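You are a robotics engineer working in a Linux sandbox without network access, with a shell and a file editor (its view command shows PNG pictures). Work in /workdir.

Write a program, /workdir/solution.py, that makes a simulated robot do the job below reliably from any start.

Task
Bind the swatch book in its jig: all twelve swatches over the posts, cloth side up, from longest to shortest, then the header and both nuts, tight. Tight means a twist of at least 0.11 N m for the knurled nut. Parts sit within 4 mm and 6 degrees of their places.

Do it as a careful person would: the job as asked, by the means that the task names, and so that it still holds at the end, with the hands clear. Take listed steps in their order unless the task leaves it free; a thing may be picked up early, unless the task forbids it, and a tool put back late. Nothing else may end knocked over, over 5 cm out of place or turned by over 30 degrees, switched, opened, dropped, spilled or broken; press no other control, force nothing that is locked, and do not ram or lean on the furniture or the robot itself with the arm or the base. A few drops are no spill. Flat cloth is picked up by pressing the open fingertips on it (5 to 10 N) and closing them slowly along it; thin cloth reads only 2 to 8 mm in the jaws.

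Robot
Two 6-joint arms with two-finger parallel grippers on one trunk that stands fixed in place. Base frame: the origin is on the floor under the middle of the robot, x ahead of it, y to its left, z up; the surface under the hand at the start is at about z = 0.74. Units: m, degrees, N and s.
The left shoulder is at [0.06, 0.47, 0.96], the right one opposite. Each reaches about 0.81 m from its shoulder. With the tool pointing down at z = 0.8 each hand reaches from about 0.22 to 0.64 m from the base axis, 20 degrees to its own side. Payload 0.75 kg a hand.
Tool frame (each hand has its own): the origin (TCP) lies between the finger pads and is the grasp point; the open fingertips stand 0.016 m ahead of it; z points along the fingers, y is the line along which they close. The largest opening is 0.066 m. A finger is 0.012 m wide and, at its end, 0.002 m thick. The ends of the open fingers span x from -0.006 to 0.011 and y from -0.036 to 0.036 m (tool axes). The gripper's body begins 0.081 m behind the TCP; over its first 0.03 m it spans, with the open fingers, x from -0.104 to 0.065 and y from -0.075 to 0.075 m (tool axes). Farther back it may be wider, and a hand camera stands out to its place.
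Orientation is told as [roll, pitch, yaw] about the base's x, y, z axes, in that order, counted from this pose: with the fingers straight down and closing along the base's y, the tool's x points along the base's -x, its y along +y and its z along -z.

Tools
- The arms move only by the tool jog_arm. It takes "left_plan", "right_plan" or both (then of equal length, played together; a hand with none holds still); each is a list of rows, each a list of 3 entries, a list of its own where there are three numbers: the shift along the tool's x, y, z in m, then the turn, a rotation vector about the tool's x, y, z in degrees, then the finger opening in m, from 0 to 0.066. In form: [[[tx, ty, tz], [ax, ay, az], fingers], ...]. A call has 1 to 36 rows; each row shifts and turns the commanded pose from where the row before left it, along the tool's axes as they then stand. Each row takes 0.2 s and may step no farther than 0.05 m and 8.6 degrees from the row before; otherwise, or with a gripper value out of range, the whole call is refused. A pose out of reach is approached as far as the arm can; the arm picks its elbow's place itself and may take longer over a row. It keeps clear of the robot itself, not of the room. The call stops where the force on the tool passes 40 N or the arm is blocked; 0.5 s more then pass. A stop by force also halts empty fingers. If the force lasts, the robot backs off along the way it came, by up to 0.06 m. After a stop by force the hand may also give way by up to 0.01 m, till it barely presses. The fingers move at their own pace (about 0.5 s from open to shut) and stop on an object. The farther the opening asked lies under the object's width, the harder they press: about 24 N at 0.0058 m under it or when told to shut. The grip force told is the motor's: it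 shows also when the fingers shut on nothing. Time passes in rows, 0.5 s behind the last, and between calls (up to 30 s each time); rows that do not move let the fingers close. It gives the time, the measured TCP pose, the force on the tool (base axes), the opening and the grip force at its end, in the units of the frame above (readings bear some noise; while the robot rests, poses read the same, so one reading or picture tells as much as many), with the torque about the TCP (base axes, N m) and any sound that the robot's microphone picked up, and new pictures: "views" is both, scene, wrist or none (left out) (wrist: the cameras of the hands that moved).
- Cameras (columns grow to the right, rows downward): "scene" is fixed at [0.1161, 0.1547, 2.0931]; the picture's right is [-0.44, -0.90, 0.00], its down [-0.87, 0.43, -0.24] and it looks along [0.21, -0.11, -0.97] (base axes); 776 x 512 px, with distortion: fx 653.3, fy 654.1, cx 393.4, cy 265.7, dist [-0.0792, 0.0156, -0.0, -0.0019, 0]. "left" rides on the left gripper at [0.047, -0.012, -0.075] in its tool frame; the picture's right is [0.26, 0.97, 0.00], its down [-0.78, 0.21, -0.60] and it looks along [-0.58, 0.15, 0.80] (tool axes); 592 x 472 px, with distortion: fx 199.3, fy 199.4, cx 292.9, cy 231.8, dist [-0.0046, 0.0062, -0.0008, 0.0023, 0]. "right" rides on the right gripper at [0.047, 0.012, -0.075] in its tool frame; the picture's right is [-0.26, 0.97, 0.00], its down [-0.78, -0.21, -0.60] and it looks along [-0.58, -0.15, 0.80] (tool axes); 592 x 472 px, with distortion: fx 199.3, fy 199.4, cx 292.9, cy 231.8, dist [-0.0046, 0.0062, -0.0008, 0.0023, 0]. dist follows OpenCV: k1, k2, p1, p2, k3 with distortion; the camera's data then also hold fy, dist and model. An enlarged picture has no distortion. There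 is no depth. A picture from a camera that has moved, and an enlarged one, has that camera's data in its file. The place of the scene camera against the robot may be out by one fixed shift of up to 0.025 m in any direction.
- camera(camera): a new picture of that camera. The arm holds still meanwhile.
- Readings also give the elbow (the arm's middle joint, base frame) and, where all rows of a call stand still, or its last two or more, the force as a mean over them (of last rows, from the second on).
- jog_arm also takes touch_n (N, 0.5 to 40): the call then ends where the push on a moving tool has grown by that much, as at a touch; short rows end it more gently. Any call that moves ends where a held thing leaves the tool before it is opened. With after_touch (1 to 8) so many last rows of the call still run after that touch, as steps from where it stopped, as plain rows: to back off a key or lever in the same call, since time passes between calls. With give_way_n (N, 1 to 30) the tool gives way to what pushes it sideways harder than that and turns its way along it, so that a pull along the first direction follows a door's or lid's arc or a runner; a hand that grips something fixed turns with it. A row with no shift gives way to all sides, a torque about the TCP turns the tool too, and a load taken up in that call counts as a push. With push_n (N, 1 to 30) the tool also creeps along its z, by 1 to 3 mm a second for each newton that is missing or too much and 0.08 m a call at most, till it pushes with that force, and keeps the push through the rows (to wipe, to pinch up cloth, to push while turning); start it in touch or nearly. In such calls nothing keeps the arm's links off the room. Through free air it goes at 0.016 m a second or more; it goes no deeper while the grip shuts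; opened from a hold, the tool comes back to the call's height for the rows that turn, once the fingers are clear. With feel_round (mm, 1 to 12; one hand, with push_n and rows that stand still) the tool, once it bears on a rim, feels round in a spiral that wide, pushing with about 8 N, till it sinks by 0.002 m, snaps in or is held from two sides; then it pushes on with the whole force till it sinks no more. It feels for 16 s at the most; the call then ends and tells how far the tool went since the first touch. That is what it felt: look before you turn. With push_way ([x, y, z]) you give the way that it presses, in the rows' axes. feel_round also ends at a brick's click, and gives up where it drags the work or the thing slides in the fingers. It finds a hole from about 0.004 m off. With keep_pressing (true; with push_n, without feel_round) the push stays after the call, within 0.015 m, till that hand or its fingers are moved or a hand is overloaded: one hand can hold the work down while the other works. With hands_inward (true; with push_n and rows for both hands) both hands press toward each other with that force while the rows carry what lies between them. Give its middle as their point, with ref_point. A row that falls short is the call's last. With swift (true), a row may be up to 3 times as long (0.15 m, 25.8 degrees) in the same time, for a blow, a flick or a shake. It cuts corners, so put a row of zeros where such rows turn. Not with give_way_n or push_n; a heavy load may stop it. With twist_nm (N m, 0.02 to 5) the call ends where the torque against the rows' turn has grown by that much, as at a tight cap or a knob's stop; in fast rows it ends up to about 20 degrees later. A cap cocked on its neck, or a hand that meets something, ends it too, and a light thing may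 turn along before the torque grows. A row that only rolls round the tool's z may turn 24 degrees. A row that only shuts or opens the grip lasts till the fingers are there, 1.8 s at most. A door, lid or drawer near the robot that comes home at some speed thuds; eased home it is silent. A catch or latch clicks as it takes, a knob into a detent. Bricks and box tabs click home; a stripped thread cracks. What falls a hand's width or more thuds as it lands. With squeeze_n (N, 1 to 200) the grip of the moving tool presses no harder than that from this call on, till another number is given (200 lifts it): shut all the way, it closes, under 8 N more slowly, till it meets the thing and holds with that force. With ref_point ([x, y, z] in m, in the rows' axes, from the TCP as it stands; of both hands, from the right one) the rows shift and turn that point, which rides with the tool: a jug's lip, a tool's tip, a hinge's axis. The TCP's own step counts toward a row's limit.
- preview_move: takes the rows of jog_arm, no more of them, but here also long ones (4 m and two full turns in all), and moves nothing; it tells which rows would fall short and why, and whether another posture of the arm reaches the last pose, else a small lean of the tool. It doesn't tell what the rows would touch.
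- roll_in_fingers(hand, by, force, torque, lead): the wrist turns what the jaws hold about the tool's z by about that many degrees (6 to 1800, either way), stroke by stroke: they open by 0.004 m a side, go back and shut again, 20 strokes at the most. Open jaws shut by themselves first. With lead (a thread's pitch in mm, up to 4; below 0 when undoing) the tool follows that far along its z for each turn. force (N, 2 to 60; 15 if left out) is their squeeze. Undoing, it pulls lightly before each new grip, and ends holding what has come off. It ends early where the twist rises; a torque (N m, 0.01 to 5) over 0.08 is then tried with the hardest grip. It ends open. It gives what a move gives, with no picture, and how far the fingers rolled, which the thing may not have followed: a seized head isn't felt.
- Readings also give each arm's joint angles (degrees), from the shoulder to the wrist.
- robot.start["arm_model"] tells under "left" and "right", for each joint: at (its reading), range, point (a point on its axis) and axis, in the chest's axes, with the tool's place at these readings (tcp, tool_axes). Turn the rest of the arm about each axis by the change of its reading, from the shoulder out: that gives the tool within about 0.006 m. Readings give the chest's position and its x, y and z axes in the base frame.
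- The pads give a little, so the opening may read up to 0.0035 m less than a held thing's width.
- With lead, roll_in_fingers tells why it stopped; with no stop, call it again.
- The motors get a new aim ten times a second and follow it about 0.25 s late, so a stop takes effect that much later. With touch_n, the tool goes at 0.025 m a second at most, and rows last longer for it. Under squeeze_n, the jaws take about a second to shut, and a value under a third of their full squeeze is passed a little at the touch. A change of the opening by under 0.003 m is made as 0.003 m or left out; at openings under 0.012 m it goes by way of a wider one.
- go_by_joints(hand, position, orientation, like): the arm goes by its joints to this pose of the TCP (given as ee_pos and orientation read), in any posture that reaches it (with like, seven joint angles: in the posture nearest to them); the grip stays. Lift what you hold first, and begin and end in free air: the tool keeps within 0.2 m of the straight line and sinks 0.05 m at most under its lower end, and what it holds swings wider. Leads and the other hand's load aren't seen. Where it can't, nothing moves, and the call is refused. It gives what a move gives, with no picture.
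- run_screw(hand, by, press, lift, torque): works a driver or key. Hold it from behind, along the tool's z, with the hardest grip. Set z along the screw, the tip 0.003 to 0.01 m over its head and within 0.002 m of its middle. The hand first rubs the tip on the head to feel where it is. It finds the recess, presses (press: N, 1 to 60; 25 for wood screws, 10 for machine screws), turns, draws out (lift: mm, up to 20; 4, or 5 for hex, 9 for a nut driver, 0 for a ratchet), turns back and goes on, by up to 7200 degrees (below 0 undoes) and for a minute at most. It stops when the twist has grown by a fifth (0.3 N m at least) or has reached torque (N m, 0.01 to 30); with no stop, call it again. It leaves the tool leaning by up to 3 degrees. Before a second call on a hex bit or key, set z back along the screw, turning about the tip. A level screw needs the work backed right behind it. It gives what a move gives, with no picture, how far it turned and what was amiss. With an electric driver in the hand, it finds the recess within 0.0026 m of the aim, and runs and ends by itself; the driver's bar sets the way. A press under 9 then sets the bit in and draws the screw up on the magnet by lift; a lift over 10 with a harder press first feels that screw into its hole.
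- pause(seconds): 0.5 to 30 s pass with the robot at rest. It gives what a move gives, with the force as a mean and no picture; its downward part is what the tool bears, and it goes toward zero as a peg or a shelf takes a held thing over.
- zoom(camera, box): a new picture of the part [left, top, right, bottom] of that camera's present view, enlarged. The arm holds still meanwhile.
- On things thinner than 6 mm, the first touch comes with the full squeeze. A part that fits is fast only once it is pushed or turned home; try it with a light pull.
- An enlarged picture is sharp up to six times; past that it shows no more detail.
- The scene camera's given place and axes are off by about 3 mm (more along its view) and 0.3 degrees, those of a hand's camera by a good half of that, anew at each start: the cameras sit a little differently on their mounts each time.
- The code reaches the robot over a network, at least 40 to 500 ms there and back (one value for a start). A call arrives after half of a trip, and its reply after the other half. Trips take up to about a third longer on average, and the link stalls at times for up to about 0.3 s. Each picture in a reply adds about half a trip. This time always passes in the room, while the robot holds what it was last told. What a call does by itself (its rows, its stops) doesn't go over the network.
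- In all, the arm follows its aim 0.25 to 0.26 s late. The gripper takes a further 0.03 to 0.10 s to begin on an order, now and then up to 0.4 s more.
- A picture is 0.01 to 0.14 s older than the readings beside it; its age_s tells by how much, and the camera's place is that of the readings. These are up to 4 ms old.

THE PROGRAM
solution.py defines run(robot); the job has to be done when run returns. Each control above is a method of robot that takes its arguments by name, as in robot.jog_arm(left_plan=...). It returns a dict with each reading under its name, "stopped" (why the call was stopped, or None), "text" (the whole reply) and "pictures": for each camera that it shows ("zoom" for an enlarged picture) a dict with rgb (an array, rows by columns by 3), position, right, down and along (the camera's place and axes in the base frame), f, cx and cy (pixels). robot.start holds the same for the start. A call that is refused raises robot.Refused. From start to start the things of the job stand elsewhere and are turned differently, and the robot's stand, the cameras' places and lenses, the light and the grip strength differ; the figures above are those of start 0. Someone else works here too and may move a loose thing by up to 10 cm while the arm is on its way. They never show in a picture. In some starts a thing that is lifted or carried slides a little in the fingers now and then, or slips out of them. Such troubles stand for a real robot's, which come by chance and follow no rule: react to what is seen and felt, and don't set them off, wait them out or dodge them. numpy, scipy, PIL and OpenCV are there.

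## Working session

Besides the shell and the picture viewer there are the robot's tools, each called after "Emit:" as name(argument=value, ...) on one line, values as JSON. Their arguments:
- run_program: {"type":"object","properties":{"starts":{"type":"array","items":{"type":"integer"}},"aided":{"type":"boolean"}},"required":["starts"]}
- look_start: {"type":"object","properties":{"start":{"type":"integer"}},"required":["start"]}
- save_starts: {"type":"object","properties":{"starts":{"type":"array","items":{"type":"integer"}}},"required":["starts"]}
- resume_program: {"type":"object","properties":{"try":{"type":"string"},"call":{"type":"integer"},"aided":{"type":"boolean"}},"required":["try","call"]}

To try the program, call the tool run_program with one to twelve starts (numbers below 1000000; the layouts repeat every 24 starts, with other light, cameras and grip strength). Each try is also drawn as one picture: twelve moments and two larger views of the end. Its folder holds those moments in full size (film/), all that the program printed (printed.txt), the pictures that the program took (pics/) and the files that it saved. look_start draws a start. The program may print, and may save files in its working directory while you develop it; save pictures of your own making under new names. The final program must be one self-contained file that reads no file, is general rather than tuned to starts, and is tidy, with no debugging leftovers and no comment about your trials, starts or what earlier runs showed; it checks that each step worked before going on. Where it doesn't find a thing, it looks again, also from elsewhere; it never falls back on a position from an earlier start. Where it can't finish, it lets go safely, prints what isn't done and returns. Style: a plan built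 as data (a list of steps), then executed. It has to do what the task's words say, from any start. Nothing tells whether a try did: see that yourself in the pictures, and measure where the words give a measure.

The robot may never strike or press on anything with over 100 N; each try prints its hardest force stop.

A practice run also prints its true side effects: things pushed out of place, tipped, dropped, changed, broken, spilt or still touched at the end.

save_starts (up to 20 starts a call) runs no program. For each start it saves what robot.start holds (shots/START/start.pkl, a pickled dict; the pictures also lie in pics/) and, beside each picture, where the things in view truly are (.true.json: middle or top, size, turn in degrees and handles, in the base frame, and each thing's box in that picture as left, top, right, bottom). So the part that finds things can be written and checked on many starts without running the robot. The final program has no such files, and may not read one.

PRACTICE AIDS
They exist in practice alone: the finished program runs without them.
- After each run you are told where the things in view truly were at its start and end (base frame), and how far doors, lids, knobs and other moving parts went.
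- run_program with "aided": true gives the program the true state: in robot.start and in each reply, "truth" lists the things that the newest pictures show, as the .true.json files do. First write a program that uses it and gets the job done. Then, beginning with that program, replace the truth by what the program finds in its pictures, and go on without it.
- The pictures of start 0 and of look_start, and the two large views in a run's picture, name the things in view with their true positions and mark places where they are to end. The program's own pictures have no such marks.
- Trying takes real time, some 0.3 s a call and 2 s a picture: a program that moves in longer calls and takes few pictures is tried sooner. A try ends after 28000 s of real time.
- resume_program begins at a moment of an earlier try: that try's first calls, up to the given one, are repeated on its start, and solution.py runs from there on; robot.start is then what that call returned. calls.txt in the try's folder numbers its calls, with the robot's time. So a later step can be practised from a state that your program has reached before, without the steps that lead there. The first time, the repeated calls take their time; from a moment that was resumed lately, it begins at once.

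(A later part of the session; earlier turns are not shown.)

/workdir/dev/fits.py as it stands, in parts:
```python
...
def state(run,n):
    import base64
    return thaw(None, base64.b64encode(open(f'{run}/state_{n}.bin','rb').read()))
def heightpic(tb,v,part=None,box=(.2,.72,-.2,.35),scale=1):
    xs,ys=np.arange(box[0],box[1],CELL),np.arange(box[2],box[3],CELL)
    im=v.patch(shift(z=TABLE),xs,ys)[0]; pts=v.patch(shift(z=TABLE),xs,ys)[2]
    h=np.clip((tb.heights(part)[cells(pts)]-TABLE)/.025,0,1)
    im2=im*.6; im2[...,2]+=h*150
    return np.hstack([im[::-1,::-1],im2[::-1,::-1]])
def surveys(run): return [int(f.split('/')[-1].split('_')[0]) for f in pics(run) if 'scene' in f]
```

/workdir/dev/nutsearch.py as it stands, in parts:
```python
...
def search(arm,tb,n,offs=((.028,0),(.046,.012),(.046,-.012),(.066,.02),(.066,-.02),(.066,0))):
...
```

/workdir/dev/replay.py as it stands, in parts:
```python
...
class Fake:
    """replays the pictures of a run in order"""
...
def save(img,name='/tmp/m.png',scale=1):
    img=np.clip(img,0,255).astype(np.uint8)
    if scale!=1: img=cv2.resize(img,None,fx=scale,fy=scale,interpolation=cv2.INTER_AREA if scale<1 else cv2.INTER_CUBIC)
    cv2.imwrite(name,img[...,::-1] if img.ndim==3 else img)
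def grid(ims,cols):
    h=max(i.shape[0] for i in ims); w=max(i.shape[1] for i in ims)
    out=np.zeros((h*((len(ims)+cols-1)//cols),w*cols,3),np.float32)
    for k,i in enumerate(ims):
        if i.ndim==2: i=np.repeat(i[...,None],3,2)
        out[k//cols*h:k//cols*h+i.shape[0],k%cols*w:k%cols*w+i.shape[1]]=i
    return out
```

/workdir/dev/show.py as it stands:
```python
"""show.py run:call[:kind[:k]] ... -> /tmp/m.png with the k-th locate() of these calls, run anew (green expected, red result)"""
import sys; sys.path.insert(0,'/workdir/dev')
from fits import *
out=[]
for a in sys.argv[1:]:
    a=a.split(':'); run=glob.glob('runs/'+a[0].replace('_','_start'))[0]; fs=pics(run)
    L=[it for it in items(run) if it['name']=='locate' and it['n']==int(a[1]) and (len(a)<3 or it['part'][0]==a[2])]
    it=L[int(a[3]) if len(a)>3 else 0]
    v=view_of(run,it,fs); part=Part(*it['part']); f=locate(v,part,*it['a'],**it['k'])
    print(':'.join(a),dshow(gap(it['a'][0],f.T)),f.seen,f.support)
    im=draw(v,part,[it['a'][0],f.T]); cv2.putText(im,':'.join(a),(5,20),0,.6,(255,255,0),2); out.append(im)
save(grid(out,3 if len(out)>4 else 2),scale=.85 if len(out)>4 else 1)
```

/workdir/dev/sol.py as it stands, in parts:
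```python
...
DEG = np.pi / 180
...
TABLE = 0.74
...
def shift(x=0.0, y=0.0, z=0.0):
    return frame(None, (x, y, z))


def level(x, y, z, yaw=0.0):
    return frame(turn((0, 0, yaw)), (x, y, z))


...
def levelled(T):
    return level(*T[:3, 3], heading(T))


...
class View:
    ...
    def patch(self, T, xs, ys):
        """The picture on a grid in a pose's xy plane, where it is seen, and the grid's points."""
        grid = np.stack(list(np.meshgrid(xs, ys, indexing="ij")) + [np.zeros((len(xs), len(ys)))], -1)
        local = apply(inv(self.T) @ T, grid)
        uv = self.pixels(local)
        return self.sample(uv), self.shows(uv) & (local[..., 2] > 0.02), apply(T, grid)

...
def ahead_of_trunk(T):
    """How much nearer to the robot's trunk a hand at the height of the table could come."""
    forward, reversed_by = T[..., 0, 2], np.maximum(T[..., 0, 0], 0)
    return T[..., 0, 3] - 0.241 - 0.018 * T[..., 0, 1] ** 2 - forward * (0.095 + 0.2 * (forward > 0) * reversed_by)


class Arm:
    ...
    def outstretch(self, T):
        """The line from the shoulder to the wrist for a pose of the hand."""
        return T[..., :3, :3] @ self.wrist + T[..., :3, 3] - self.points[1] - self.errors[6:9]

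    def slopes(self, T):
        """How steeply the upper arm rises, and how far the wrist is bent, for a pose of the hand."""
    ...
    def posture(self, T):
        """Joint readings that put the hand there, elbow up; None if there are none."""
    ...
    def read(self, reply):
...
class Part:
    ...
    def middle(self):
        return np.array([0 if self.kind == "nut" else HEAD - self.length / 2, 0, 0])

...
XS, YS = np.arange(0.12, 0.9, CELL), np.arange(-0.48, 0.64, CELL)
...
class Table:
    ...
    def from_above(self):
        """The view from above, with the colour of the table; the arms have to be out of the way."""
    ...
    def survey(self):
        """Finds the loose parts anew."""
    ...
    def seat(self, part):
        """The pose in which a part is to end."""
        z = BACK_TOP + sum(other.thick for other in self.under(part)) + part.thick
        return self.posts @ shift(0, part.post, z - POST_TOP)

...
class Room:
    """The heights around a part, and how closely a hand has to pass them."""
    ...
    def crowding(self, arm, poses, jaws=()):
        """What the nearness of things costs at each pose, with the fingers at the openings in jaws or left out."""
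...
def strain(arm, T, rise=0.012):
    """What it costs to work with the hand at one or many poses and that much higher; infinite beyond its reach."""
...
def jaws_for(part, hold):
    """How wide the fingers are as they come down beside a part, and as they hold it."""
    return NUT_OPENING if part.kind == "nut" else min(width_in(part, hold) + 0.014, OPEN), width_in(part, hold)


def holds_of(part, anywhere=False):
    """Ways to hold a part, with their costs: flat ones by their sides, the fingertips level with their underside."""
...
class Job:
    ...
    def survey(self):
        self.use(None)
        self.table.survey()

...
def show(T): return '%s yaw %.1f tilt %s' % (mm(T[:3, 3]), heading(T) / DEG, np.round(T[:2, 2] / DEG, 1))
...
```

```bash
cd /workdir; ls runs/040_start177; cat /tmp/plans.py; cat dev/fits.py; cat dev/t_all.py; cat dev/build.sh
```

```text
calls.txt
film
film.png
fits.pkl
log.pkl
notes.txt
pics
printed.txt
solution.py
state_70.bin
import sys,time; sys.path.insert(0,'/workdir/dev')
from fits import *
import sol
def elev(arm,hold): return np.arcsin(unit(apply(hold,arm.mount[:3,3]))[2])/DEG
def one(r):
    S=sorted(int(f.split('_')[-1][:-4]) for f in glob.glob(r+'/state_*.bin'))
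    arms,tb=state(r,S[0]); out=[]
    for part in tb.swatches+[tb.header]:
        if part.T is None: out.append('?'); continue
        for k in range(4):
            t0=time.process_time()
            try: leg=route(arms,tb,part)
            except Trouble: leg=None
            if leg is None: out.append(part.name[-2:]+':NONE'); break
            e,s,dx=elev(leg.arm,leg.hold),wrap(heading(leg.grasp)-heading(leg.hold))/DEG,(leg.hold[0,3]-part.middle()[0])*1000
            if e<16 or abs(s)>1 or abs(dx)>21 or time.process_time()-t0>12: out.append('%s%s:c%.1f/l%.0f/x%.0f/e%.0f/s%.0f/%.0fs'%(part.name[-2:].strip(),'r' if leg.stop is not None else 'f',leg.cost,np.arccos(-leg.hold[2,2])/DEG,dx,e,s,time.process_time()-t0))
            if on_ribs(part): slot=[levelled(part.T)@shift(*part.middle())]
            else: slot=[]
            tb.slots+=slot
            if leg.stop is None: break
            part.T=leg.stop
        part.T=tb.seat(part); part.placed=True
    return '%s L%d %s'%(r[5:].replace('start',''),int(r.split('start')[1])%24,' '.join(out))
if __name__=='__main__':
    from multiprocessing import Pool
    cv2.setNumThreads(1)
    for o in Pool(2).imap(one,sorted(sum((glob.glob('runs/'+g) for g in sys.argv[1:]),[]))): print(o,flush=True)
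import sys; sys.path.insert(0,'/workdir/dev')
from replay import *
import zlib, sol
def pics(run):
    fs=[f for f in glob.glob(run+'/pics/*.png') if not f.split('/')[-1].startswith('000_')]
    return sorted(fs,key=lambda f:int(f.split('/')[-1].split('_')[0]))
def view_of(run,it,fs=None):
    v=View(load((fs or pics(run))[it['pic']-1])); v.T=it['T']; v.hand=it['hand']
    v.covered=np.frombuffer(zlib.decompress(it['covered']),np.uint8).reshape(v.height,v.width).copy(); return v
def items(run): return pickle.load(open(run+'/fits.pkl','rb'))
def draw(v,part,Ts,scale=1):
    img=cv2.resize(v.img*(1-.3*v.covered[...,None]),None,fx=scale,fy=scale,interpolation=cv2.INTER_CUBIC)
    for T,c in zip(Ts,[(0,255,0),(255,0,0),(0,255,255)]):
        for e,_,_ in edges_of(v,part,T)(T):
            for u in v.project(e[:,:3],T): cv2.circle(img,tuple(np.clip((u+.5)*scale,-999,9999).astype(int).tolist()),1,c,-1)
    return img
def state(run,n):
    import base64
    return thaw(None, base64.b64encode(open(f'{run}/state_{n}.bin','rb').read()))
def heightpic(tb,v,part=None,box=(.2,.72,-.2,.35),scale=1):
    xs,ys=np.arange(box[0],box[1],CELL),np.arange(box[2],box[3],CELL)
    im=v.patch(shift(z=TABLE),xs,ys)[0]; pts=v.patch(shift(z=TABLE),xs,ys)[2]
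    h=np.clip((tb.heights(part)[cells(pts)]-TABLE)/.025,0,1)
    im2=im*.6; im2[...,2]+=h*150
    return np.hstack([im[::-1,::-1],im2[::-1,::-1]])
def surveys(run): return [int(f.split('/')[-1].split('_')[0]) for f in pics(run) if 'scene' in f]

_Job, _attempt, _run = Job, attempt, run
def attempt(job, step, *a):
    if step.what.startswith(('screw', 'put swatch 1 ', 'put the header', 'tighten')): freeze(job.arms, job.table)
    ok = _attempt(job, step, *a); dump(); return ok
def run(robot):
    try: _run(Spy(robot))
    finally: dump(); print('calls', STATE['n'], 'time', STATE['t'])
#!/bin/bash
# usage: build.sh [test file] [state file] -> solution.py
cd /workdir; cat src/*.py > solution.py
if [ -n "$1" ]; then cat dev/dbg.py "$1" >> solution.py; fi
if [ -n "$2" ]; then echo "BLOB = '$(base64 -w0 $2)'" >> solution.py; fi
cat src/*.py dev/dbg.py > dev/sol.py
python3 -m py_compile solution.py
```

```bash
cd /workdir; python3 dev/ov.py 040_177:331; cat dev/ov.py
```

```text
import sys; sys.path.insert(0,'/workdir/dev')
from fits import *
ims=[]
for a in sys.argv[1:]:
    tag,n=a.split(':'); r='runs/'+tag.replace('_','_start'); n=int(n)
    log=pickle.load(open(r+'/log.pkl','rb')); calls=[l[0] for l in log if l[1]=='camera' and l[2]['camera']=='scene']
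    k=max(i for i,c in enumerate(calls) if c<=n)
    S=sorted(int(f.split('_')[-1][:-4]) for f in glob.glob(r+'/state_*.bin'))
    arms,tb=state(r,S[0]); tb.robot=Fake(r,surveys(r)[k]); view,colour=tb.from_above()
    x,y=tb.posts[:2,3]
    ims.append(view.patch(shift(z=.755),np.arange(x-0.3,x+0.12,0.0008),np.arange(y-0.17,y+0.2,0.0008))[0][::-1,::-1])
cv2.imwrite('/tmp/m.png',np.hstack(ims)[...,::-1].clip(0,255).astype('uint8'))
```

View /tmp/m.png

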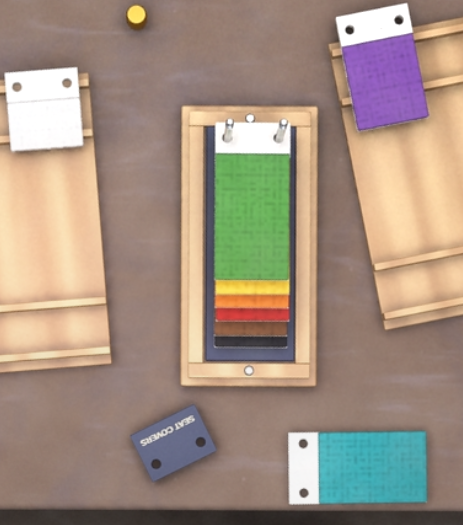

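```bash
cd /workdir; cat > /tmp/a177.py <<'E'
import sys,time; sys.path.insert(0,'/workdir/dev')
from fits import *
r='runs/040_start177'
arms,tb=state(r,70)
for p in tb.swatches[:6]:
    tb.slots+=[levelled(p.T)@shift(*p.middle())]; p.T=tb.seat(p); p.placed=True
part=tb.swatches[6]; part.T=level(.3303,.0306,.745,90.7*DEG)
tb.robot=Fake(r,surveys(r)[2]); tb.survey(); print(show(part.T))
room=Room(arms,tb,part)
print('rest',show(room.rest))
for arm in arms:
    for hold,cost in holds_of(part)[:16]:
        T=room.rest@hold
        sl,b=arm.slopes(T)
        print(arm.name,'lean %.0f'%(np.arctan2(hold[0,2],-hold[2,2])/DEG),'strain %.1f'%strain(arm,T),'crowd %.1f'%room.crowding(arm,T,jaws_for(part,hold))[0],arm.posture(T) is not None,'span %.3f spare %.1f bend %.0f ahead %.3f'%(np.linalg.norm(arm.outstretch(T)),(sl-arm.lowest_slope)/DEG,b/DEG,ahead_of_trunk(T)))
cv2.imwrite('/tmp/m2.png',cv2.resize(heightpic(tb,tb.overhead[0],part,(.2,.62,-.2,.25)),None,fx=1.5,fy=1.5)[...,::-1].clip(0,255).astype('uint8'))
E
python3 /tmp/a177.py
```

```text
[330.3  30.7 745. ] yaw 90.7 tilt [ 0. -0.]
rest [330.3  30.7 745. ] yaw 90.7 tilt [ 0. -0.]
left lean -30 strain 0.0 crowd inf True span 0.459 spare 27.9 bend 26 ahead 0.071
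left lean -25 strain 0.0 crowd inf True span 0.473 spare 27.0 bend 30 ahead 0.071
left lean -20 strain 0.0 crowd inf True span 0.487 spare 25.7 bend 36 ahead 0.071
left lean -15 strain 0.0 crowd inf True span 0.502 spare 24.0 bend 42 ahead 0.071
left lean -10 strain 0.0 crowd inf True span 0.518 spare 21.7 bend 49 ahead 0.072
left lean -5 strain 0.0 crowd inf True span 0.534 spare 18.9 bend 57 ahead 0.072
left lean 0 strain 0.0 crowd inf True span 0.550 spare 15.5 bend 65 ahead 0.072
left lean 5 strain 0.2 crowd inf True span 0.567 spare 11.4 bend 73 ahead 0.072
left lean 10 strain 0.7 crowd inf True span 0.584 spare 6.2 bend 83 ahead 0.072
left lean 15 strain inf crowd inf False span 0.600 spare -1.8 bend 95 ahead 0.072
left lean 20 strain inf crowd inf False span 0.617 spare -10.2 bend 107 ahead 0.072
left lean 25 strain inf crowd inf False span 0.633 spare -10.8 bend 111 ahead 0.072
left lean 30 strain inf crowd inf False span 0.648 spare -11.5 bend 115 ahead 0.072
left lean 35 strain inf crowd inf False span 0.663 spare -12.2 bend 119 ahead 0.072
left lean 40 strain inf crowd inf False span 0.678 spare -13.1 bend 122 ahead 0.073
left lean 45 strain inf crowd inf False span 0.692 spare -14.0 bend 126 ahead 0.073
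right lean -30 strain inf crowd inf False span 0.620 spare -11.9 bend 114 ahead 0.071
right lean -25 strain inf crowd inf False span 0.605 spare -8.2 bend 107 ahead 0.071
right lean -20 strain 1.3 crowd inf True span 0.590 spare 2.8 bend 93 ahead 0.071
right lean -15 strain 0.4 crowd inf True span 0.574 spare 8.8 bend 83 ahead 0.071
right lean -10 strain 0.0 crowd inf True span 0.558 spare 13.4 bend 75 ahead 0.072
right lean -5 strain 0.0 crowd inf True span 0.541 spare 17.2 bend 67 ahead 0.072
right lean 0 strain 0.0 crowd inf True span 0.525 spare 20.5 bend 60 ahead 0.072
right lean 5 strain 0.0 crowd inf True span 0.509 spare 23.4 bend 52 ahead 0.072
right lean 10 strain 0.0 crowd inf True span 0.494 spare 25.8 bend 46 ahead 0.072
right lean 15 strain 0.0 crowd inf True span 0.479 spare 27.7 bend 39 ahead 0.072
right lean 20 strain 0.0 crowd inf True span 0.464 spare 29.2 bend 34 ahead 0.072
right lean 25 strain 0.0 crowd inf True span 0.451 spare 30.3 bend 29 ahead 0.072
right lean 30 strain 0.0 crowd inf True span 0.438 spare 30.9 bend 26 ahead 0.072
right lean 35 strain 0.0 crowd inf True span 0.426 spare 31.1 bend 24 ahead 0.072
right lean 40 strain 0.0 crowd inf True span 0.416 spare 30.8 bend 26 ahead 0.073
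right lean 45 strain 0.0 crowd inf True span 0.408 spare 30.0 bend 29 ahead 0.073
```

View /tmp/m2.png

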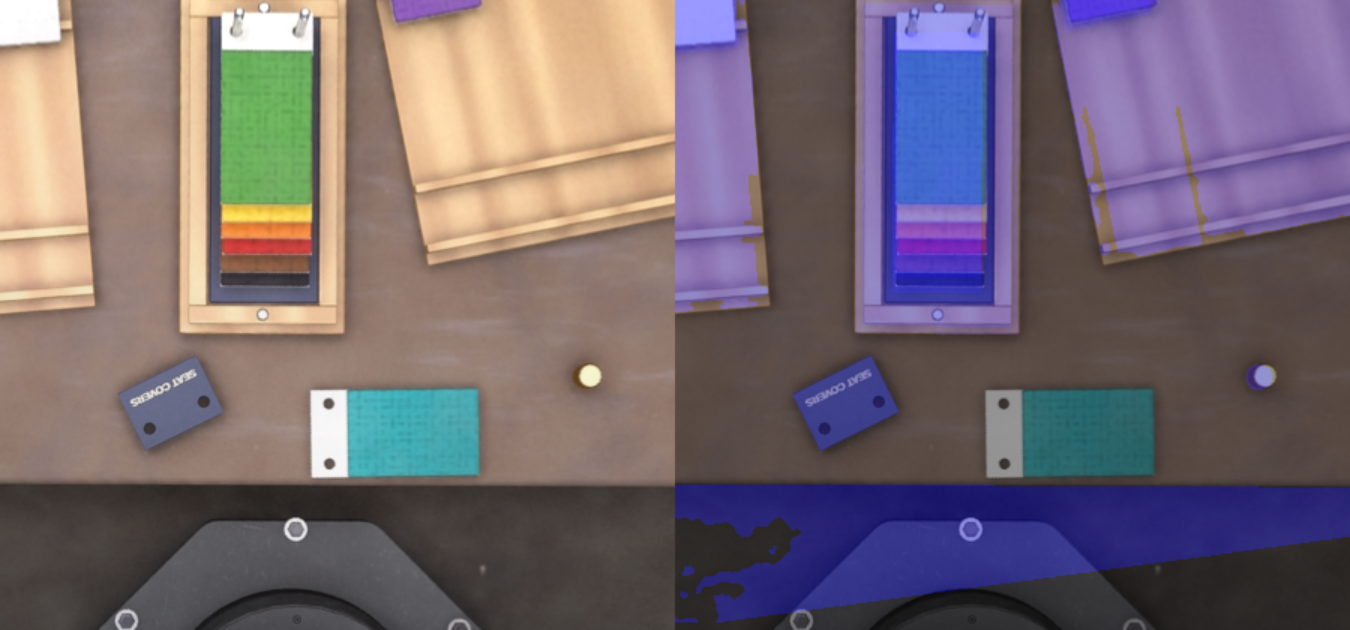

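```bash
cd /workdir; cat > /tmp/tops.py <<'E'
import sys,time; sys.path.insert(0,'/workdir/dev')
from fits import *
ims=[]
for r in sorted(glob.glob('runs/040_*'))+sorted(glob.glob('runs/039_*'))[:8]:
    S=sorted(int(f.split('_')[-1][:-4]) for f in glob.glob(r+'/state_*.bin'))
    arms,tb=state(r,S[0]); tb.robot=Fake(r,surveys(r)[1]); v,c=tb.from_above()
    im=v.patch(shift(z=TABLE),XS,YS)[0].copy()
    im[...,1]+=40*tb.bare
    cs,_=cv2.findContours(tb.top,cv2.RETR_EXTERNAL,cv2.CHAIN_APPROX_SIMPLE); im=np.ascontiguousarray(im); cv2.drawContours(im,cs,-1,(255,0,0),3)
    im=np.ascontiguousarray(cv2.resize(im[::-1,::-1],None,fx=.33,fy=.33,interpolation=cv2.INTER_AREA)); cv2.putText(im,r[14:],(5,20),0,.6,(255,255,0),2); ims.append(im)
save(grid(ims,4))
E
python3 /tmp/tops.py
```

```text
(no output)
```

View /tmp/m.png

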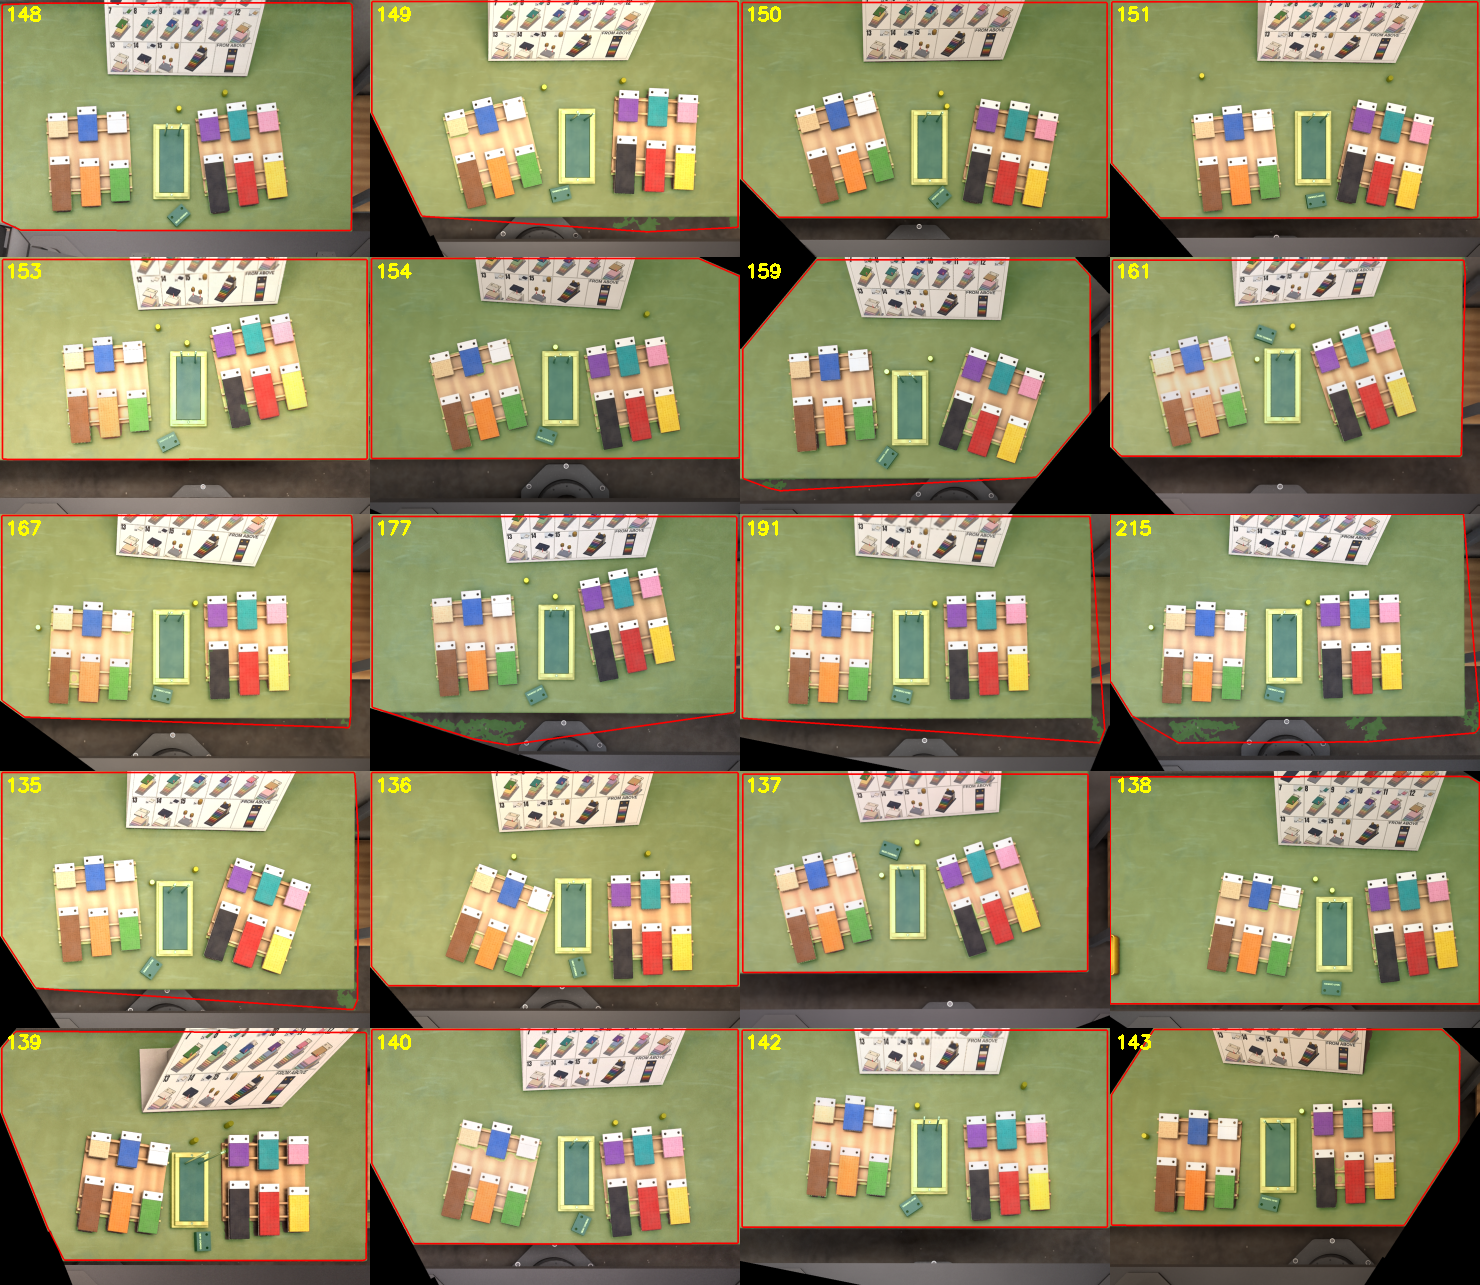

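```bash
cd /workdir; python3 dev/show.py 040_154:58 040_154:64 040_154:94 040_154:125; sed -n '62,66p;146,153p;244,251p' runs/040_start154/notes.txt | cut -c1-150
```

```text
040_154:58 [0.2 0.3 0.5] [ 0.  -0.4 -0.1] [1.   1.   0.48 0.   1.  ] [1.   1.   0.93 0.   1.  ]
040_154:64 [-1.5  3.9  1.7] [-3.  -0.8 -0.4] [1.   1.   0.43 0.   1.  ] [0.08 0.51 0.08 0.   0.95]
040_154:94 [-6.3  7.3  1.9] [-3.3 -0.2 -1.9] [1.  1.  0.4 0.  1. ] [0.04 0.43 0.29 0.   1.  ]
040_154:125 [2.5 0.7 1.9] [-2.6 -1.1 -1.3] [1.   1.   0.32 0.   1.  ] [0.   0.29 0.05 0.   0.21]
64 t141     fit swatch 1 0.38 [-2.5  5.9 -7.4] [ 1.9 -3.9  2.2] [1.   1.   0.35 0.   1.  ] [0.25 0.6  0.14 0.   0.37]
64 t141     fit swatch 1 0.00 [ 1.5 -0.2  0.2] [-1.1 -1.1  0. ] [1.   1.   0.43 0.   1.  ] [0. 0. 0. 0. 0.]
64 t141     fit swatch 1 0.00 [-0.4  0.4 -0.2] [-0.6 -0.6  0.1] [1.   1.   0.43 0.   1.  ] [0. 0. 0. 0. 0.]
64 t141     fit swatch 1 0.36 [-2.1 -1.1 -5.6] [ 0.5 -4.5  0.1] [1.  0.6 0.4 0.  1. ] [0.17 0.   0.29 0.   0.79]
64 t141     fit swatch 1 0.40 [-0.5  3.8 -3.6] [-0.4  1.3 -1.3] [1.   0.91 0.37 0.   1.  ] [0.17 0.16 0.27 0.   0.89]
86 t176 == LEG swatch 1 left cost 13.3 lean 35 [469.  -35.1 759. ] yaw 21.7 tilt [0. 0.] 
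88 t191     fit swatch 1 1.00 [0.4 0.2 0.6] [-0.  -0.4 -0. ] [1.   1.   0.47 0.   1.  ] [1. 1. 1. 0. 1.]
88 t191   refit swatch 1 [0.4 0.2 0.6] [-0.  -0.4 -0. ]
90 t193     fit swatch 1 0.99 [-0.4 -0.   0.1] [-0.  -0.5 -0. ] [1.   1.   0.52 0.   1.  ] [1.   1.   0.94 0.   1.  ]
90 t193   refit swatch 1 [-0.4 -0.   0.1] [-0.  -0.5 -0. ]
91 t195   down 5.0 [ 0.3 -0.5  0.9] {}
92 t196   grip 61.2 29.3 [ 0.3 -0.8  1.1]
94 t198     fit swatch 1 0.47 [-6.3  7.3  1.9] [-3.3 -0.2 -1.9] [1.  1.  0.4 0.  1. ] [0.04 0.43 0.29 0.   1.  ]
117 t230 == LEG swatch 1 left cost 10.9 lean 20 [453.6   1.3 759. ] yaw 33.7 tilt [0. 0.] 
119 t246     fit swatch 1 0.99 [0.5 0.7 1.6] [-0.5 -0.9 -0.1] [1.   1.   0.38 0.   1.  ] [1.   1.   0.87 0.   1.  ]
119 t246   refit swatch 1 [0.5 0.7 1.6] [-0.5 -0.9 -0.1]
121 t248     fit swatch 1 0.98 [-0.1 -0.  -0. ] [-0.5 -0.9 -0.1] [1.  1.  0.4 0.  1. ] [1.   1.   0.75 0.   1.  ]
121 t248   refit swatch 1 [-0.1 -0.  -0. ] [-0.5 -0.9 -0.1]
122 t250   down 2.5 [-0.1 -1.1  0.6] {}
123 t252   grip 60.8 28.8 [ 1.1 -1.5  0.9]
125 t253     fit swatch 1 0.16 [2.5 0.7 1.9] [-2.6 -1.1 -1.3] [1.   1.   0.32 0.   1.  ] [0.   0.29 0.05 0.   0.21]
```

View /tmp/m.png

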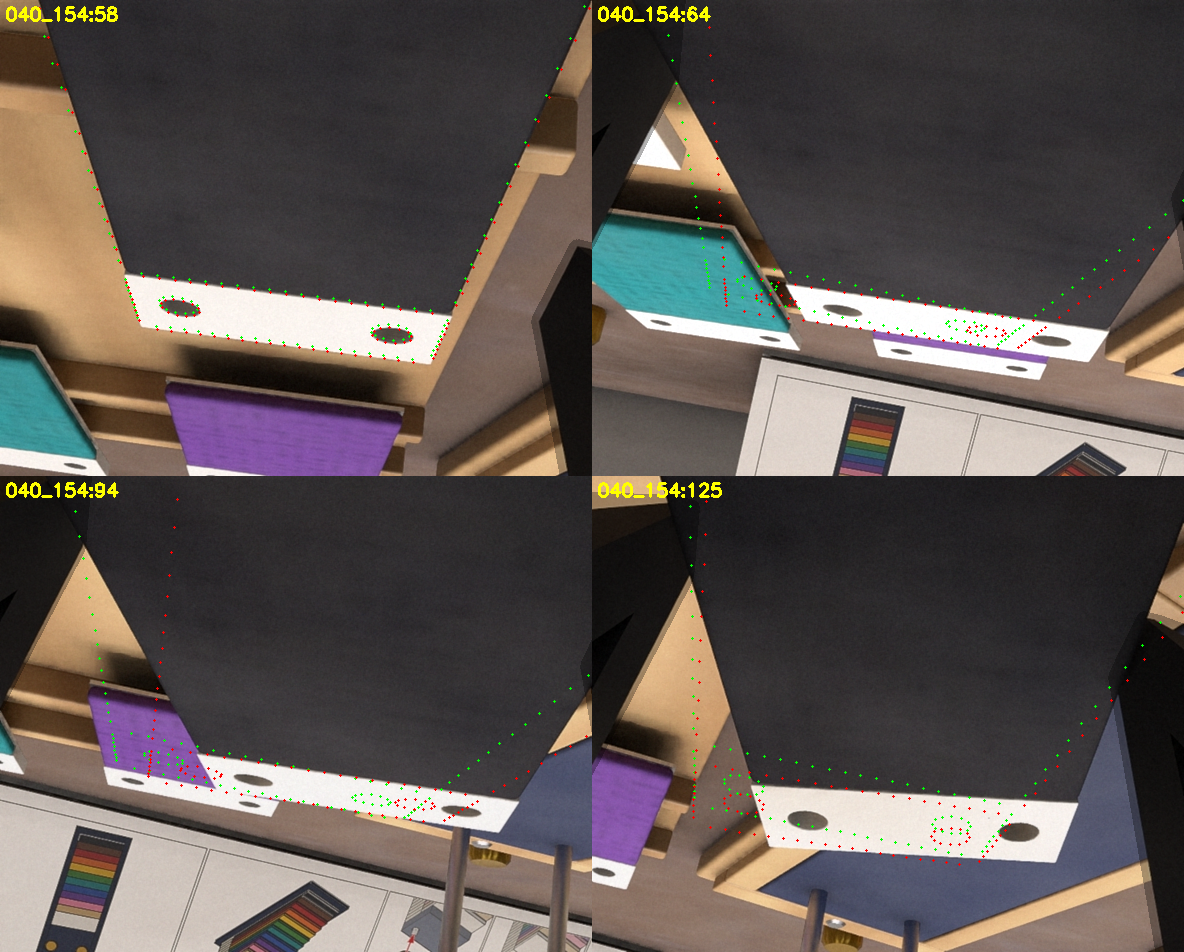

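```bash
cd /workdir; cp -r src /tmp/src_bak10; cat src/i_nuts.py; cat src/f_calibrate.py; cat dev/ed.py
```

```text
# ---------------------------------------------------------------- the nuts

LEAD_IN = 0.003               # how far a centred nut drops over its post before the thread takes
RUN_DOWN = 0.006              # and how far it runs on the thread
SEATED = 0.0014               # the widest gap that a picture shows under a seated nut
NIP = 28 * DEG                # in longer strokes a nut that no longer turns would roll out of the fingers
SNUG, TIGHT, HARD = 0.06, 0.11, 0.22          # twists, which the arm counts beyond the friction of its joints


def sight_header(arm, table, nut, T):
    """One picture of the header and of a nut at about this pose; gives the view and the header's pose in it, if it shows."""
    header = table.header
    view = arm.look(np.vstack([apply(header.T, header.corners(0.002)[::2]), apply(T, nut.corners(0.005))]))
    bare = view.covered.copy()
    view.cover(nut.corners(0.001), T)
    for other in table.nuts:
        if other.placed and other is not nut:
            view.cover(other.corners(0.002), other.T)
    found = best_pose(view, header, [(header.T, [0.004, 0.004, 0.003, 0.5 * DEG, 0.5 * DEG, 3 * DEG])], 0.008)
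    view.covered = bare
    return view, found


def gap_under(arm, table, nut):
    """Looks for a nut on its post and gives the gap between it and the header; None if it is not there."""
    expected = nut.T if nut.placed else shift(z=RUN_DOWN) @ table.seat(nut)
    view, header = sight_header(arm, table, nut, expected)
    found = best_pose(view, nut, [(shift(z=rise) @ expected, [0.003, 0.003, 0.002, DEG, DEG, 1e-4]) for rise in (0, -0.005, 0.004)], 0.006)
    if found is None:
        return None
    x, y, z = apply(inv(table.header.T if header is None else header) @ found, FOOT) - (0, nut.post, 0)
    note("  NUT", mm((x, y, z)), "to go", mm(nut.to_go), "NO HEADER" if header is None else "", TRUE_NUT(arm))
    if np.hypot(x, y) > (0.008 if header is None else 0.004):
        return None
    nut.T = level(*found[:3, 3])
    if header is None:
        return nut.to_go
    nut.to_go = np.clip(nut.to_go, z - 0.0013 if z > SEATED else -np.inf, max(z, 0) + 0.0003)
    return z


def swing_round(arm, place, hold, end, pace=7.5 * DEG, **options):
    """Swings the hand about the upright through a place, as far as this azimuth."""
    start = heading(arm.pose @ inv(hold))
    count = int(abs(end - start) / pace) + 1
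    arm.move(*[level(*place, azimuth) @ hold for azimuth in np.linspace(start, end, count + 1)[1:]], **options)


def turn_nut(arm, nut, hold, angle, twist, pace=7.5 * DEG):
    """Turns the gripped nut clockwise and opens the fingers; tells whether its twist ended the stroke."""
    start, stiff = heading(arm.pose @ inv(hold)), False
    try:
        swing_round(arm, nut.T[:3, 3] - PITCH * angle / (2 * np.pi) * UP, hold, start - angle, pace, free=False, twist_nm=twist)
    except Stopped as stop:
        stiff = "torque" in str(stop)
        if not stiff:
            raise
    advance = PITCH * (start - heading(arm.pose @ inv(hold))) / (2 * np.pi)
    note("  TURN", "%.0f of %.0f" % (advance / PITCH * 360, angle / DEG), "%.3f" % twist, "STIFF" if stiff else "free", mm(arm.pose[:3, 3] - apply(nut.T @ hold, (0, 0, 0))), mm(arm.width))
    nut.T, nut.to_go = shift(z=-advance) @ nut.T, nut.to_go - advance
    arm.grip(NUT_OPENING)
    return stiff


def sight_tip(arm, table, over):
    """Holds the nut as low over its post as still lets the camera see the tip, and measures both in one picture."""
    nut = arm.held
    for higher in (0, 0.004, 0.008, 0.014):
        eye = apply(inv(arm.load), arm.mount[:3, 3])
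        clear = 0.003 + higher + 0.012 * (eye[2] + NUT_HEIGHT) / -eye[0]
        travel(arm, arm.pulled_in(over(clear + 0.004)))
        arm.move(arm.pulled_in(over(clear), 0), step=0.004)
        view, header = sight_header(arm, table, nut, arm.pose @ arm.load)
        view.cover(nut.corners(), inspect(arm, view))
        tip = None if header is None else fit_tip(view, header, nut.post)
        if tip is not None:
            return tip
    raise Trouble("the post for %s is not to be seen" % nut.name)


def start_nut(arm, table):
    """Sets the held nut on its post and turns it into the thread."""
    nut, seat = arm.held, table.seat(arm.held)
    half = np.clip(stroke_of(arm, seat, inv(arm.load)), 15 * DEG, 45 * DEG)
    tip = apply(table.header.T, (0, nut.post, TIP_ABOVE_HEADER))

    def over(rise):
        return level(*tip - FOOT + rise * UP, arm.azimuth(seat) + half) @ inv(arm.load)
    for _ in range(4):
        tip = sight_tip(arm, table, over)
        arm.settle(over(0.002), apply(arm.load, FOOT), across=0.001, height=0.003, tries=3)
        for stir in (0, 0.0013, 0.002, 0.003):
            arm.creep(over(-LEAD_IN - 0.003), apply(arm.load, FOOT), free=False, stir=stir)
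            sunk = tip - apply(inspect(arm), FOOT)
            note("  SUNK", mm(stir), mm(sunk))
            if sunk[2] > 0.7 * LEAD_IN:
                break
        if sunk[2] > 0.7 * LEAD_IN and np.hypot(*sunk[:2]) < 0.004:
            nut.T, nut.placed, nut.to_go, arm.held = level(*tip - FOOT - LEAD_IN * UP), True, RUN_DOWN, None
            turn_nut(arm, nut, inv(arm.load), 2 * half, TIGHT)
            return
    raise Trouble("%s did not go onto its post" % nut.name)


def surround(arm, table, nut, hold, half):
    """Brings the open fingers round a nut on its post, at the start of a stroke; gives the gap under the nut."""
    def goal():
        return level(*nut.T[:3, 3], arm.azimuth(nut.T) + half) @ hold
    measured = None
    if arm.in_step and np.linalg.norm(arm.miss(goal())) < 0.01:
        swing_round(arm, nut.T[:3, 3], hold, arm.azimuth(nut.T) + half)
        measured = gap_under(arm, table, nut)
    for rise in (0.02, 0.03, 0.012):
        if measured is None:
            arm.opening = NUT_OPENING
            travel(arm, arm.pulled_in(shift(z=rise) @ goal()))
            measured = gap_under(arm, table, nut)
            if measured is not None:
                arm.move(goal(), step=0.008)
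                measured = gap_under(arm, table, nut) or measured
    if measured is None:
        nut.placed, nut.T = False, None
        raise Trouble("%s is not on its post" % nut.name)
    arm.settle(goal(), across=0.0015, tries=3)
    return measured


def run_down(arm, table, nut, hold):
    """Turns a nut till it bears on the header: in long strokes at first, in short ones near the end."""
    def stroke(longest):
        return np.clip(2 * np.pi * (nut.to_go - 0.0003) / PITCH, 40 * DEG, longest)
    twist, stiff = SNUG, False
    for _ in range(70):
        planned = stroke(2 * stroke_of(arm, table.seat(nut), hold))
        if surround(arm, table, nut, hold, planned / 2) < SEATED and (stiff or nut.to_go < -0.0015):
            return
        twist = min(twist + 0.015 * stiff, TIGHT)
        arm.grip(0)
        stiff = turn_nut(arm, nut, hold, stroke(planned), twist)
    raise Trouble("%s does not run down" % nut.name)


def tighten(arm, table, nut, hold):
    """Nips a seated nut up as hard as the fingers can turn it, and feels in between that it resists."""
    def nip(twist):
        surround(arm, table, nut, hold, NIP / 2)
        arm.grip(0)
        return turn_nut(arm, nut, hold, NIP, twist, 3.5 * DEG)
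    nip(HARD)
    nip(HARD)
    if not any(nip(twist) for twist in [TIGHT, 0.09, 0.075] + [SNUG] * 9):
        raise Trouble("%s does not feel tight" % nut.name)
    nip(HARD)
    if surround(arm, table, nut, hold, 0) > SEATED + 0.0005:
        raise Trouble("%s does not bear on the header" % nut.name)


# ---------------------------------------------------------------- where a hand truly is

TRAVEL = 0.875                # height of the fingertips on the way from place to place


def park_pose(arm):
    return shift(0.02, arm.side * 0.22, 0.92) @ pointing(0, -arm.side * 90 * DEG)


def within_reach(arm, T):
    """The pose, leaned forward as far as the shoulder's lower stop demands."""
    for lean in np.arange(0, 8, 0.5) * DEG:
        leaned = T @ frame(turn((0, -lean, 0)))
        if arm.slopes(leaned)[0] > arm.lowest_slope + 0.2 * DEG:
            return leaned
    raise Trouble("a pose is out of reach")


def travel(arm, T):
    """Up, across and down."""
    if not arm.in_step:
        with suppress(Trouble):
            arm.move(arm.pulled_in(raised(arm.pose, TRAVEL)), step=0.015)
        arm.swing_to(arm.q if arm.allowed(arm.q) else arm.posture(park_pose(arm)))
    arm.move(arm.pulled_in(raised(arm.pose, TRAVEL)), arm.pulled_in(raised(T, TRAVEL)), T)


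def fit_fingers(arm, view):
    """The place of the camera on the hand, from the fingers in its picture, and how sure that is."""
    covered, view.covered = view.covered, np.zeros_like(view.covered)
    edges = finger_edges(arm.width)
    fit = fit_pose(view, lambda pose: [(edges, darkness, 0.0)], view.T @ inv(arm.mount), MOUNT_DOUBT, 0.003,
                   view.T @ inv(arm.told_mount))
    view.covered = covered
    return gap(view.T @ inv(arm.told_mount), fit.T), fit.support[0]


def match_heads(view, swatches, slack):
    """Pairs the heads in a picture with known swatches, allowing for one common shift."""
    x, y = view.T[:2, 3] + 0.1 * view.T[:2, 2]
    heads = find_heads(view, RIBS + SWATCH_THICK, span(x, 0.25), span(y, 0.25))
    if not heads:
        return []
    offsets = np.array([[T[:2, 3] - part.T[:2, 3] for part in swatches] for T in heads])
    shifts = [d for d in offsets.reshape(-1, 2) if np.linalg.norm(d) < slack] + [np.zeros(2)]
    common = max(shifts, key=lambda d: np.exp(-((offsets - d) ** 2).sum(2) / 0.02 ** 2).sum() - np.linalg.norm(d) / 0.1)
    pairs = []
    for i, j in np.argwhere(np.linalg.norm(offsets - common, axis=2) < 0.025):
        T = heads[i] @ level(0, 0, 0, 0 if heads[i][:3, 0] @ swatches[j].T[:3, 0] > 0 else np.pi)
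        fit = fit_part(view, swatches[j], T, [0.02, 0.02, 0.02, slack, slack, 0.1], 0.002)
        if convincing(fit):
            pairs.append((swatches[j], fit.T))
    return pairs


def calibrate(arm, table):
    """Learns the arm's errors from pictures of the swatches, taken with the hand in several postures."""
    swatches = [part for part in table.swatches if part.T is not None and not part.placed]
    own = sorted(swatches, key=lambda part: -arm.side * part.T[1, 3])[:6]
    board, posts = np.mean([part.T[:2, 3] for part in own], axis=0), table.posts[:2, 3]
    holes = np.array([(0, -HOLE_Y, 0), (0, HOLE_Y, 0)])
    sightings, mounts = [], []

    def misses(scaled):
        rows = [scaled]
        for q, told, known, rays in sightings:
            local = apply(inv(arm.hand(q, scaled * CALIBRATION_DOUBT) @ told @ arm.mount), known)
            rows.append((local - rays * np.linalg.norm(local, axis=1)[:, None]).ravel() / 0.001)
        return np.concatenate(rows)

    for place, z, lean, yaw in [(board - (0.03, 0), 0.92, 0, 0), (board, 0.88, 0, -50), (board + (0.06, 0), 0.88, 30, 0),
                                (board - (0.1, 0), 0.88, -10, 25), (board - (0.08, 0.1 * arm.side), 0.88, 25, -80),
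                                (posts - (0.16, 0), 0.88, 0, 60), (posts - (0.05, 0), 0.88, 30, 0),
                                (posts, 0.88, 20, -50), (posts - (0.06, 0), 0.88, 10, 10)]:
        arm.move(arm.pulled_in(shift(*place, z) @ pointing(lean * DEG, arm.side * yaw * DEG), 0.01))
        view = arm.look()
        mounts.append(fit_fingers(arm, view))
        best = sorted(mounts, key=lambda m: -m[1])[:max(len(mounts) * 2 // 3, 1)]
        arm.mount = inv(nudge(inv(arm.told_mount), np.median([m[0] for m in best], axis=0)))
        pairs = match_heads(view, swatches, 0.025 if len(sightings) > 1 else 0.06)
        if len(pairs) >= 2:
            sightings.append((arm.q, inv(arm.hand(arm.q)) @ view.hand, np.vstack([apply(part.T, holes) for part, _ in pairs]),
                              unit(np.vstack([apply(inv(view.T) @ T, holes) for _, T in pairs]))))
            result = least_squares(misses, arm.errors / CALIBRATION_DOUBT, loss="soft_l1", f_scale=2)
            arm.errors = result.x * CALIBRATION_DOUBT
        note("cal", arm.name, len(pairs), "fingers %.2f" % mounts[-1][1], mm(mounts[-1][0][:3]),
             "before", mm(np.mean([gap(p.T, T)[:3] for p, T in pairs], axis=0)) if pairs else None, "rms %.2f" % np.std(result.fun[23:]) if sightings else "")
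    note("errors", np.round(arm.errors[:6] / DEG, 2), mm(arm.errors[6:9]), np.round(arm.errors[9:12] / DEG, 2), mm(arm.errors[12:15]), np.round(arm.errors[15:] / DEG, 2))
    if len(sightings) < 4 or np.median(abs(result.fun[len(CALIBRATION_DOUBT):])) > 1.5:
        raise Trouble("the %s hand could not be located" % arm.name)


def look_around(arm, table, part):
    """Looks for a part with a hand's camera, from one place after another."""
    for x, y in [(0.25, 0.35), (0.45, 0.35), (0.62, 0.3), (0.52, 0.12), (0.4, -0.02), (0.22, 0.08)]:
        if part.T is None:
            travel(arm, arm.pulled_in(shift(x, arm.side * y, 0.88) @ pointing(0), 0.01))
            view = arm.look()
            x, y = view.T[:2, 3] + 0.1 * view.T[:2, 2]
            table.spot(view, table_colour(view), span(x, 0.18), span(y, 0.18), SEEN_CLOSE)
            table.map_heights()


def sub(p, old, new):
    p='/workdir/src/'+p; s=open(p).read(); assert s.count(old)==1,(p,old,s.count(old)); open(p,'w').write(s.replace(old,new))
def between(p,a,b,new):
    p='/workdir/src/'+p; s=open(p).read(); i=s.index(a); j=s.index(b,i) if b else len(s); open(p,'w').write(s[:i]+new+s[j:])
```

```bash
cd /workdir; time python3 /tmp/plans.py 040_start167 040_start191 040_start215 039_start143; grep -h "grip [0-9]" runs/040_start{167,191,215}/notes.txt | awk '{print $4}' | sort -n | uniq -c | tail -8
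```

```text
039_143 L23 9r:c4.1/l45/x-38/e10/s0/1s
040_167 L23 9r:c3.9/l40/x-38/e14/s0/1s
040_191 L23 9r:c4.0/l45/x-38/e11/s0/1s
040_215 L23 9r:c3.8/l40/x-38/e14/s0/1s
      1 16.1
      3 16.2
      1 16.3
      4 56.7
      1 56.8
     17 56.9
     32 57.0
      1 57.1
real	0m28.900s
user	0m55.242s
sys	0m0.483s
```

```bash
cd /workdir; python3 - <<'E'
import glob,re
for f in sorted(glob.glob('runs/0[3-9][0-9]*/notes.txt')):
    L=open(f).read().split('\n')
    for i,l in enumerate(L):
        if '== LEG the header' in l:
            y0=float(re.search(r'yaw (\S+)',l).group(1))
            for j in range(i+1,min(i+80,len(L))):
                if '==' in L[j] or '!!!!' in L[j]: 
                    if '!!!!' in L[j] and 'not where' not in L[j]: print(f[5:-10],L[j][:100])
                    break
                if ' grip ' in L[j]: g=L[j].split()[3]
                if ' inspect ' in L[j]:
                    y1=float(re.search(r'yaw (\S+)',L[j]).group(1))
                    if abs((y1-y0+180)%360-180)>3: print(f[5:-10],g,y0,y1,L[j][:70])
                    break
E
python3 /tmp/plans.py '038_start1[23]*' 2>&1 | cut -c1-150
```

```text
039_start139 459 t664 !!!! Stopped('stopped in row 1 (right hand): the force on the tool passed its limit at 40 N
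038_124 L4 
038_125 L5 
038_126 L6 
038_127 L7 
038_128 L8 
038_129 L9 9r:c4.5/l45/x-28/e12/s0/1s
038_130 L10 1f:c10.5/l40/x-20/e12/s-6/2s
038_131 L11 
038_132 L12 
038_133 L13 
038_134 L14 
```

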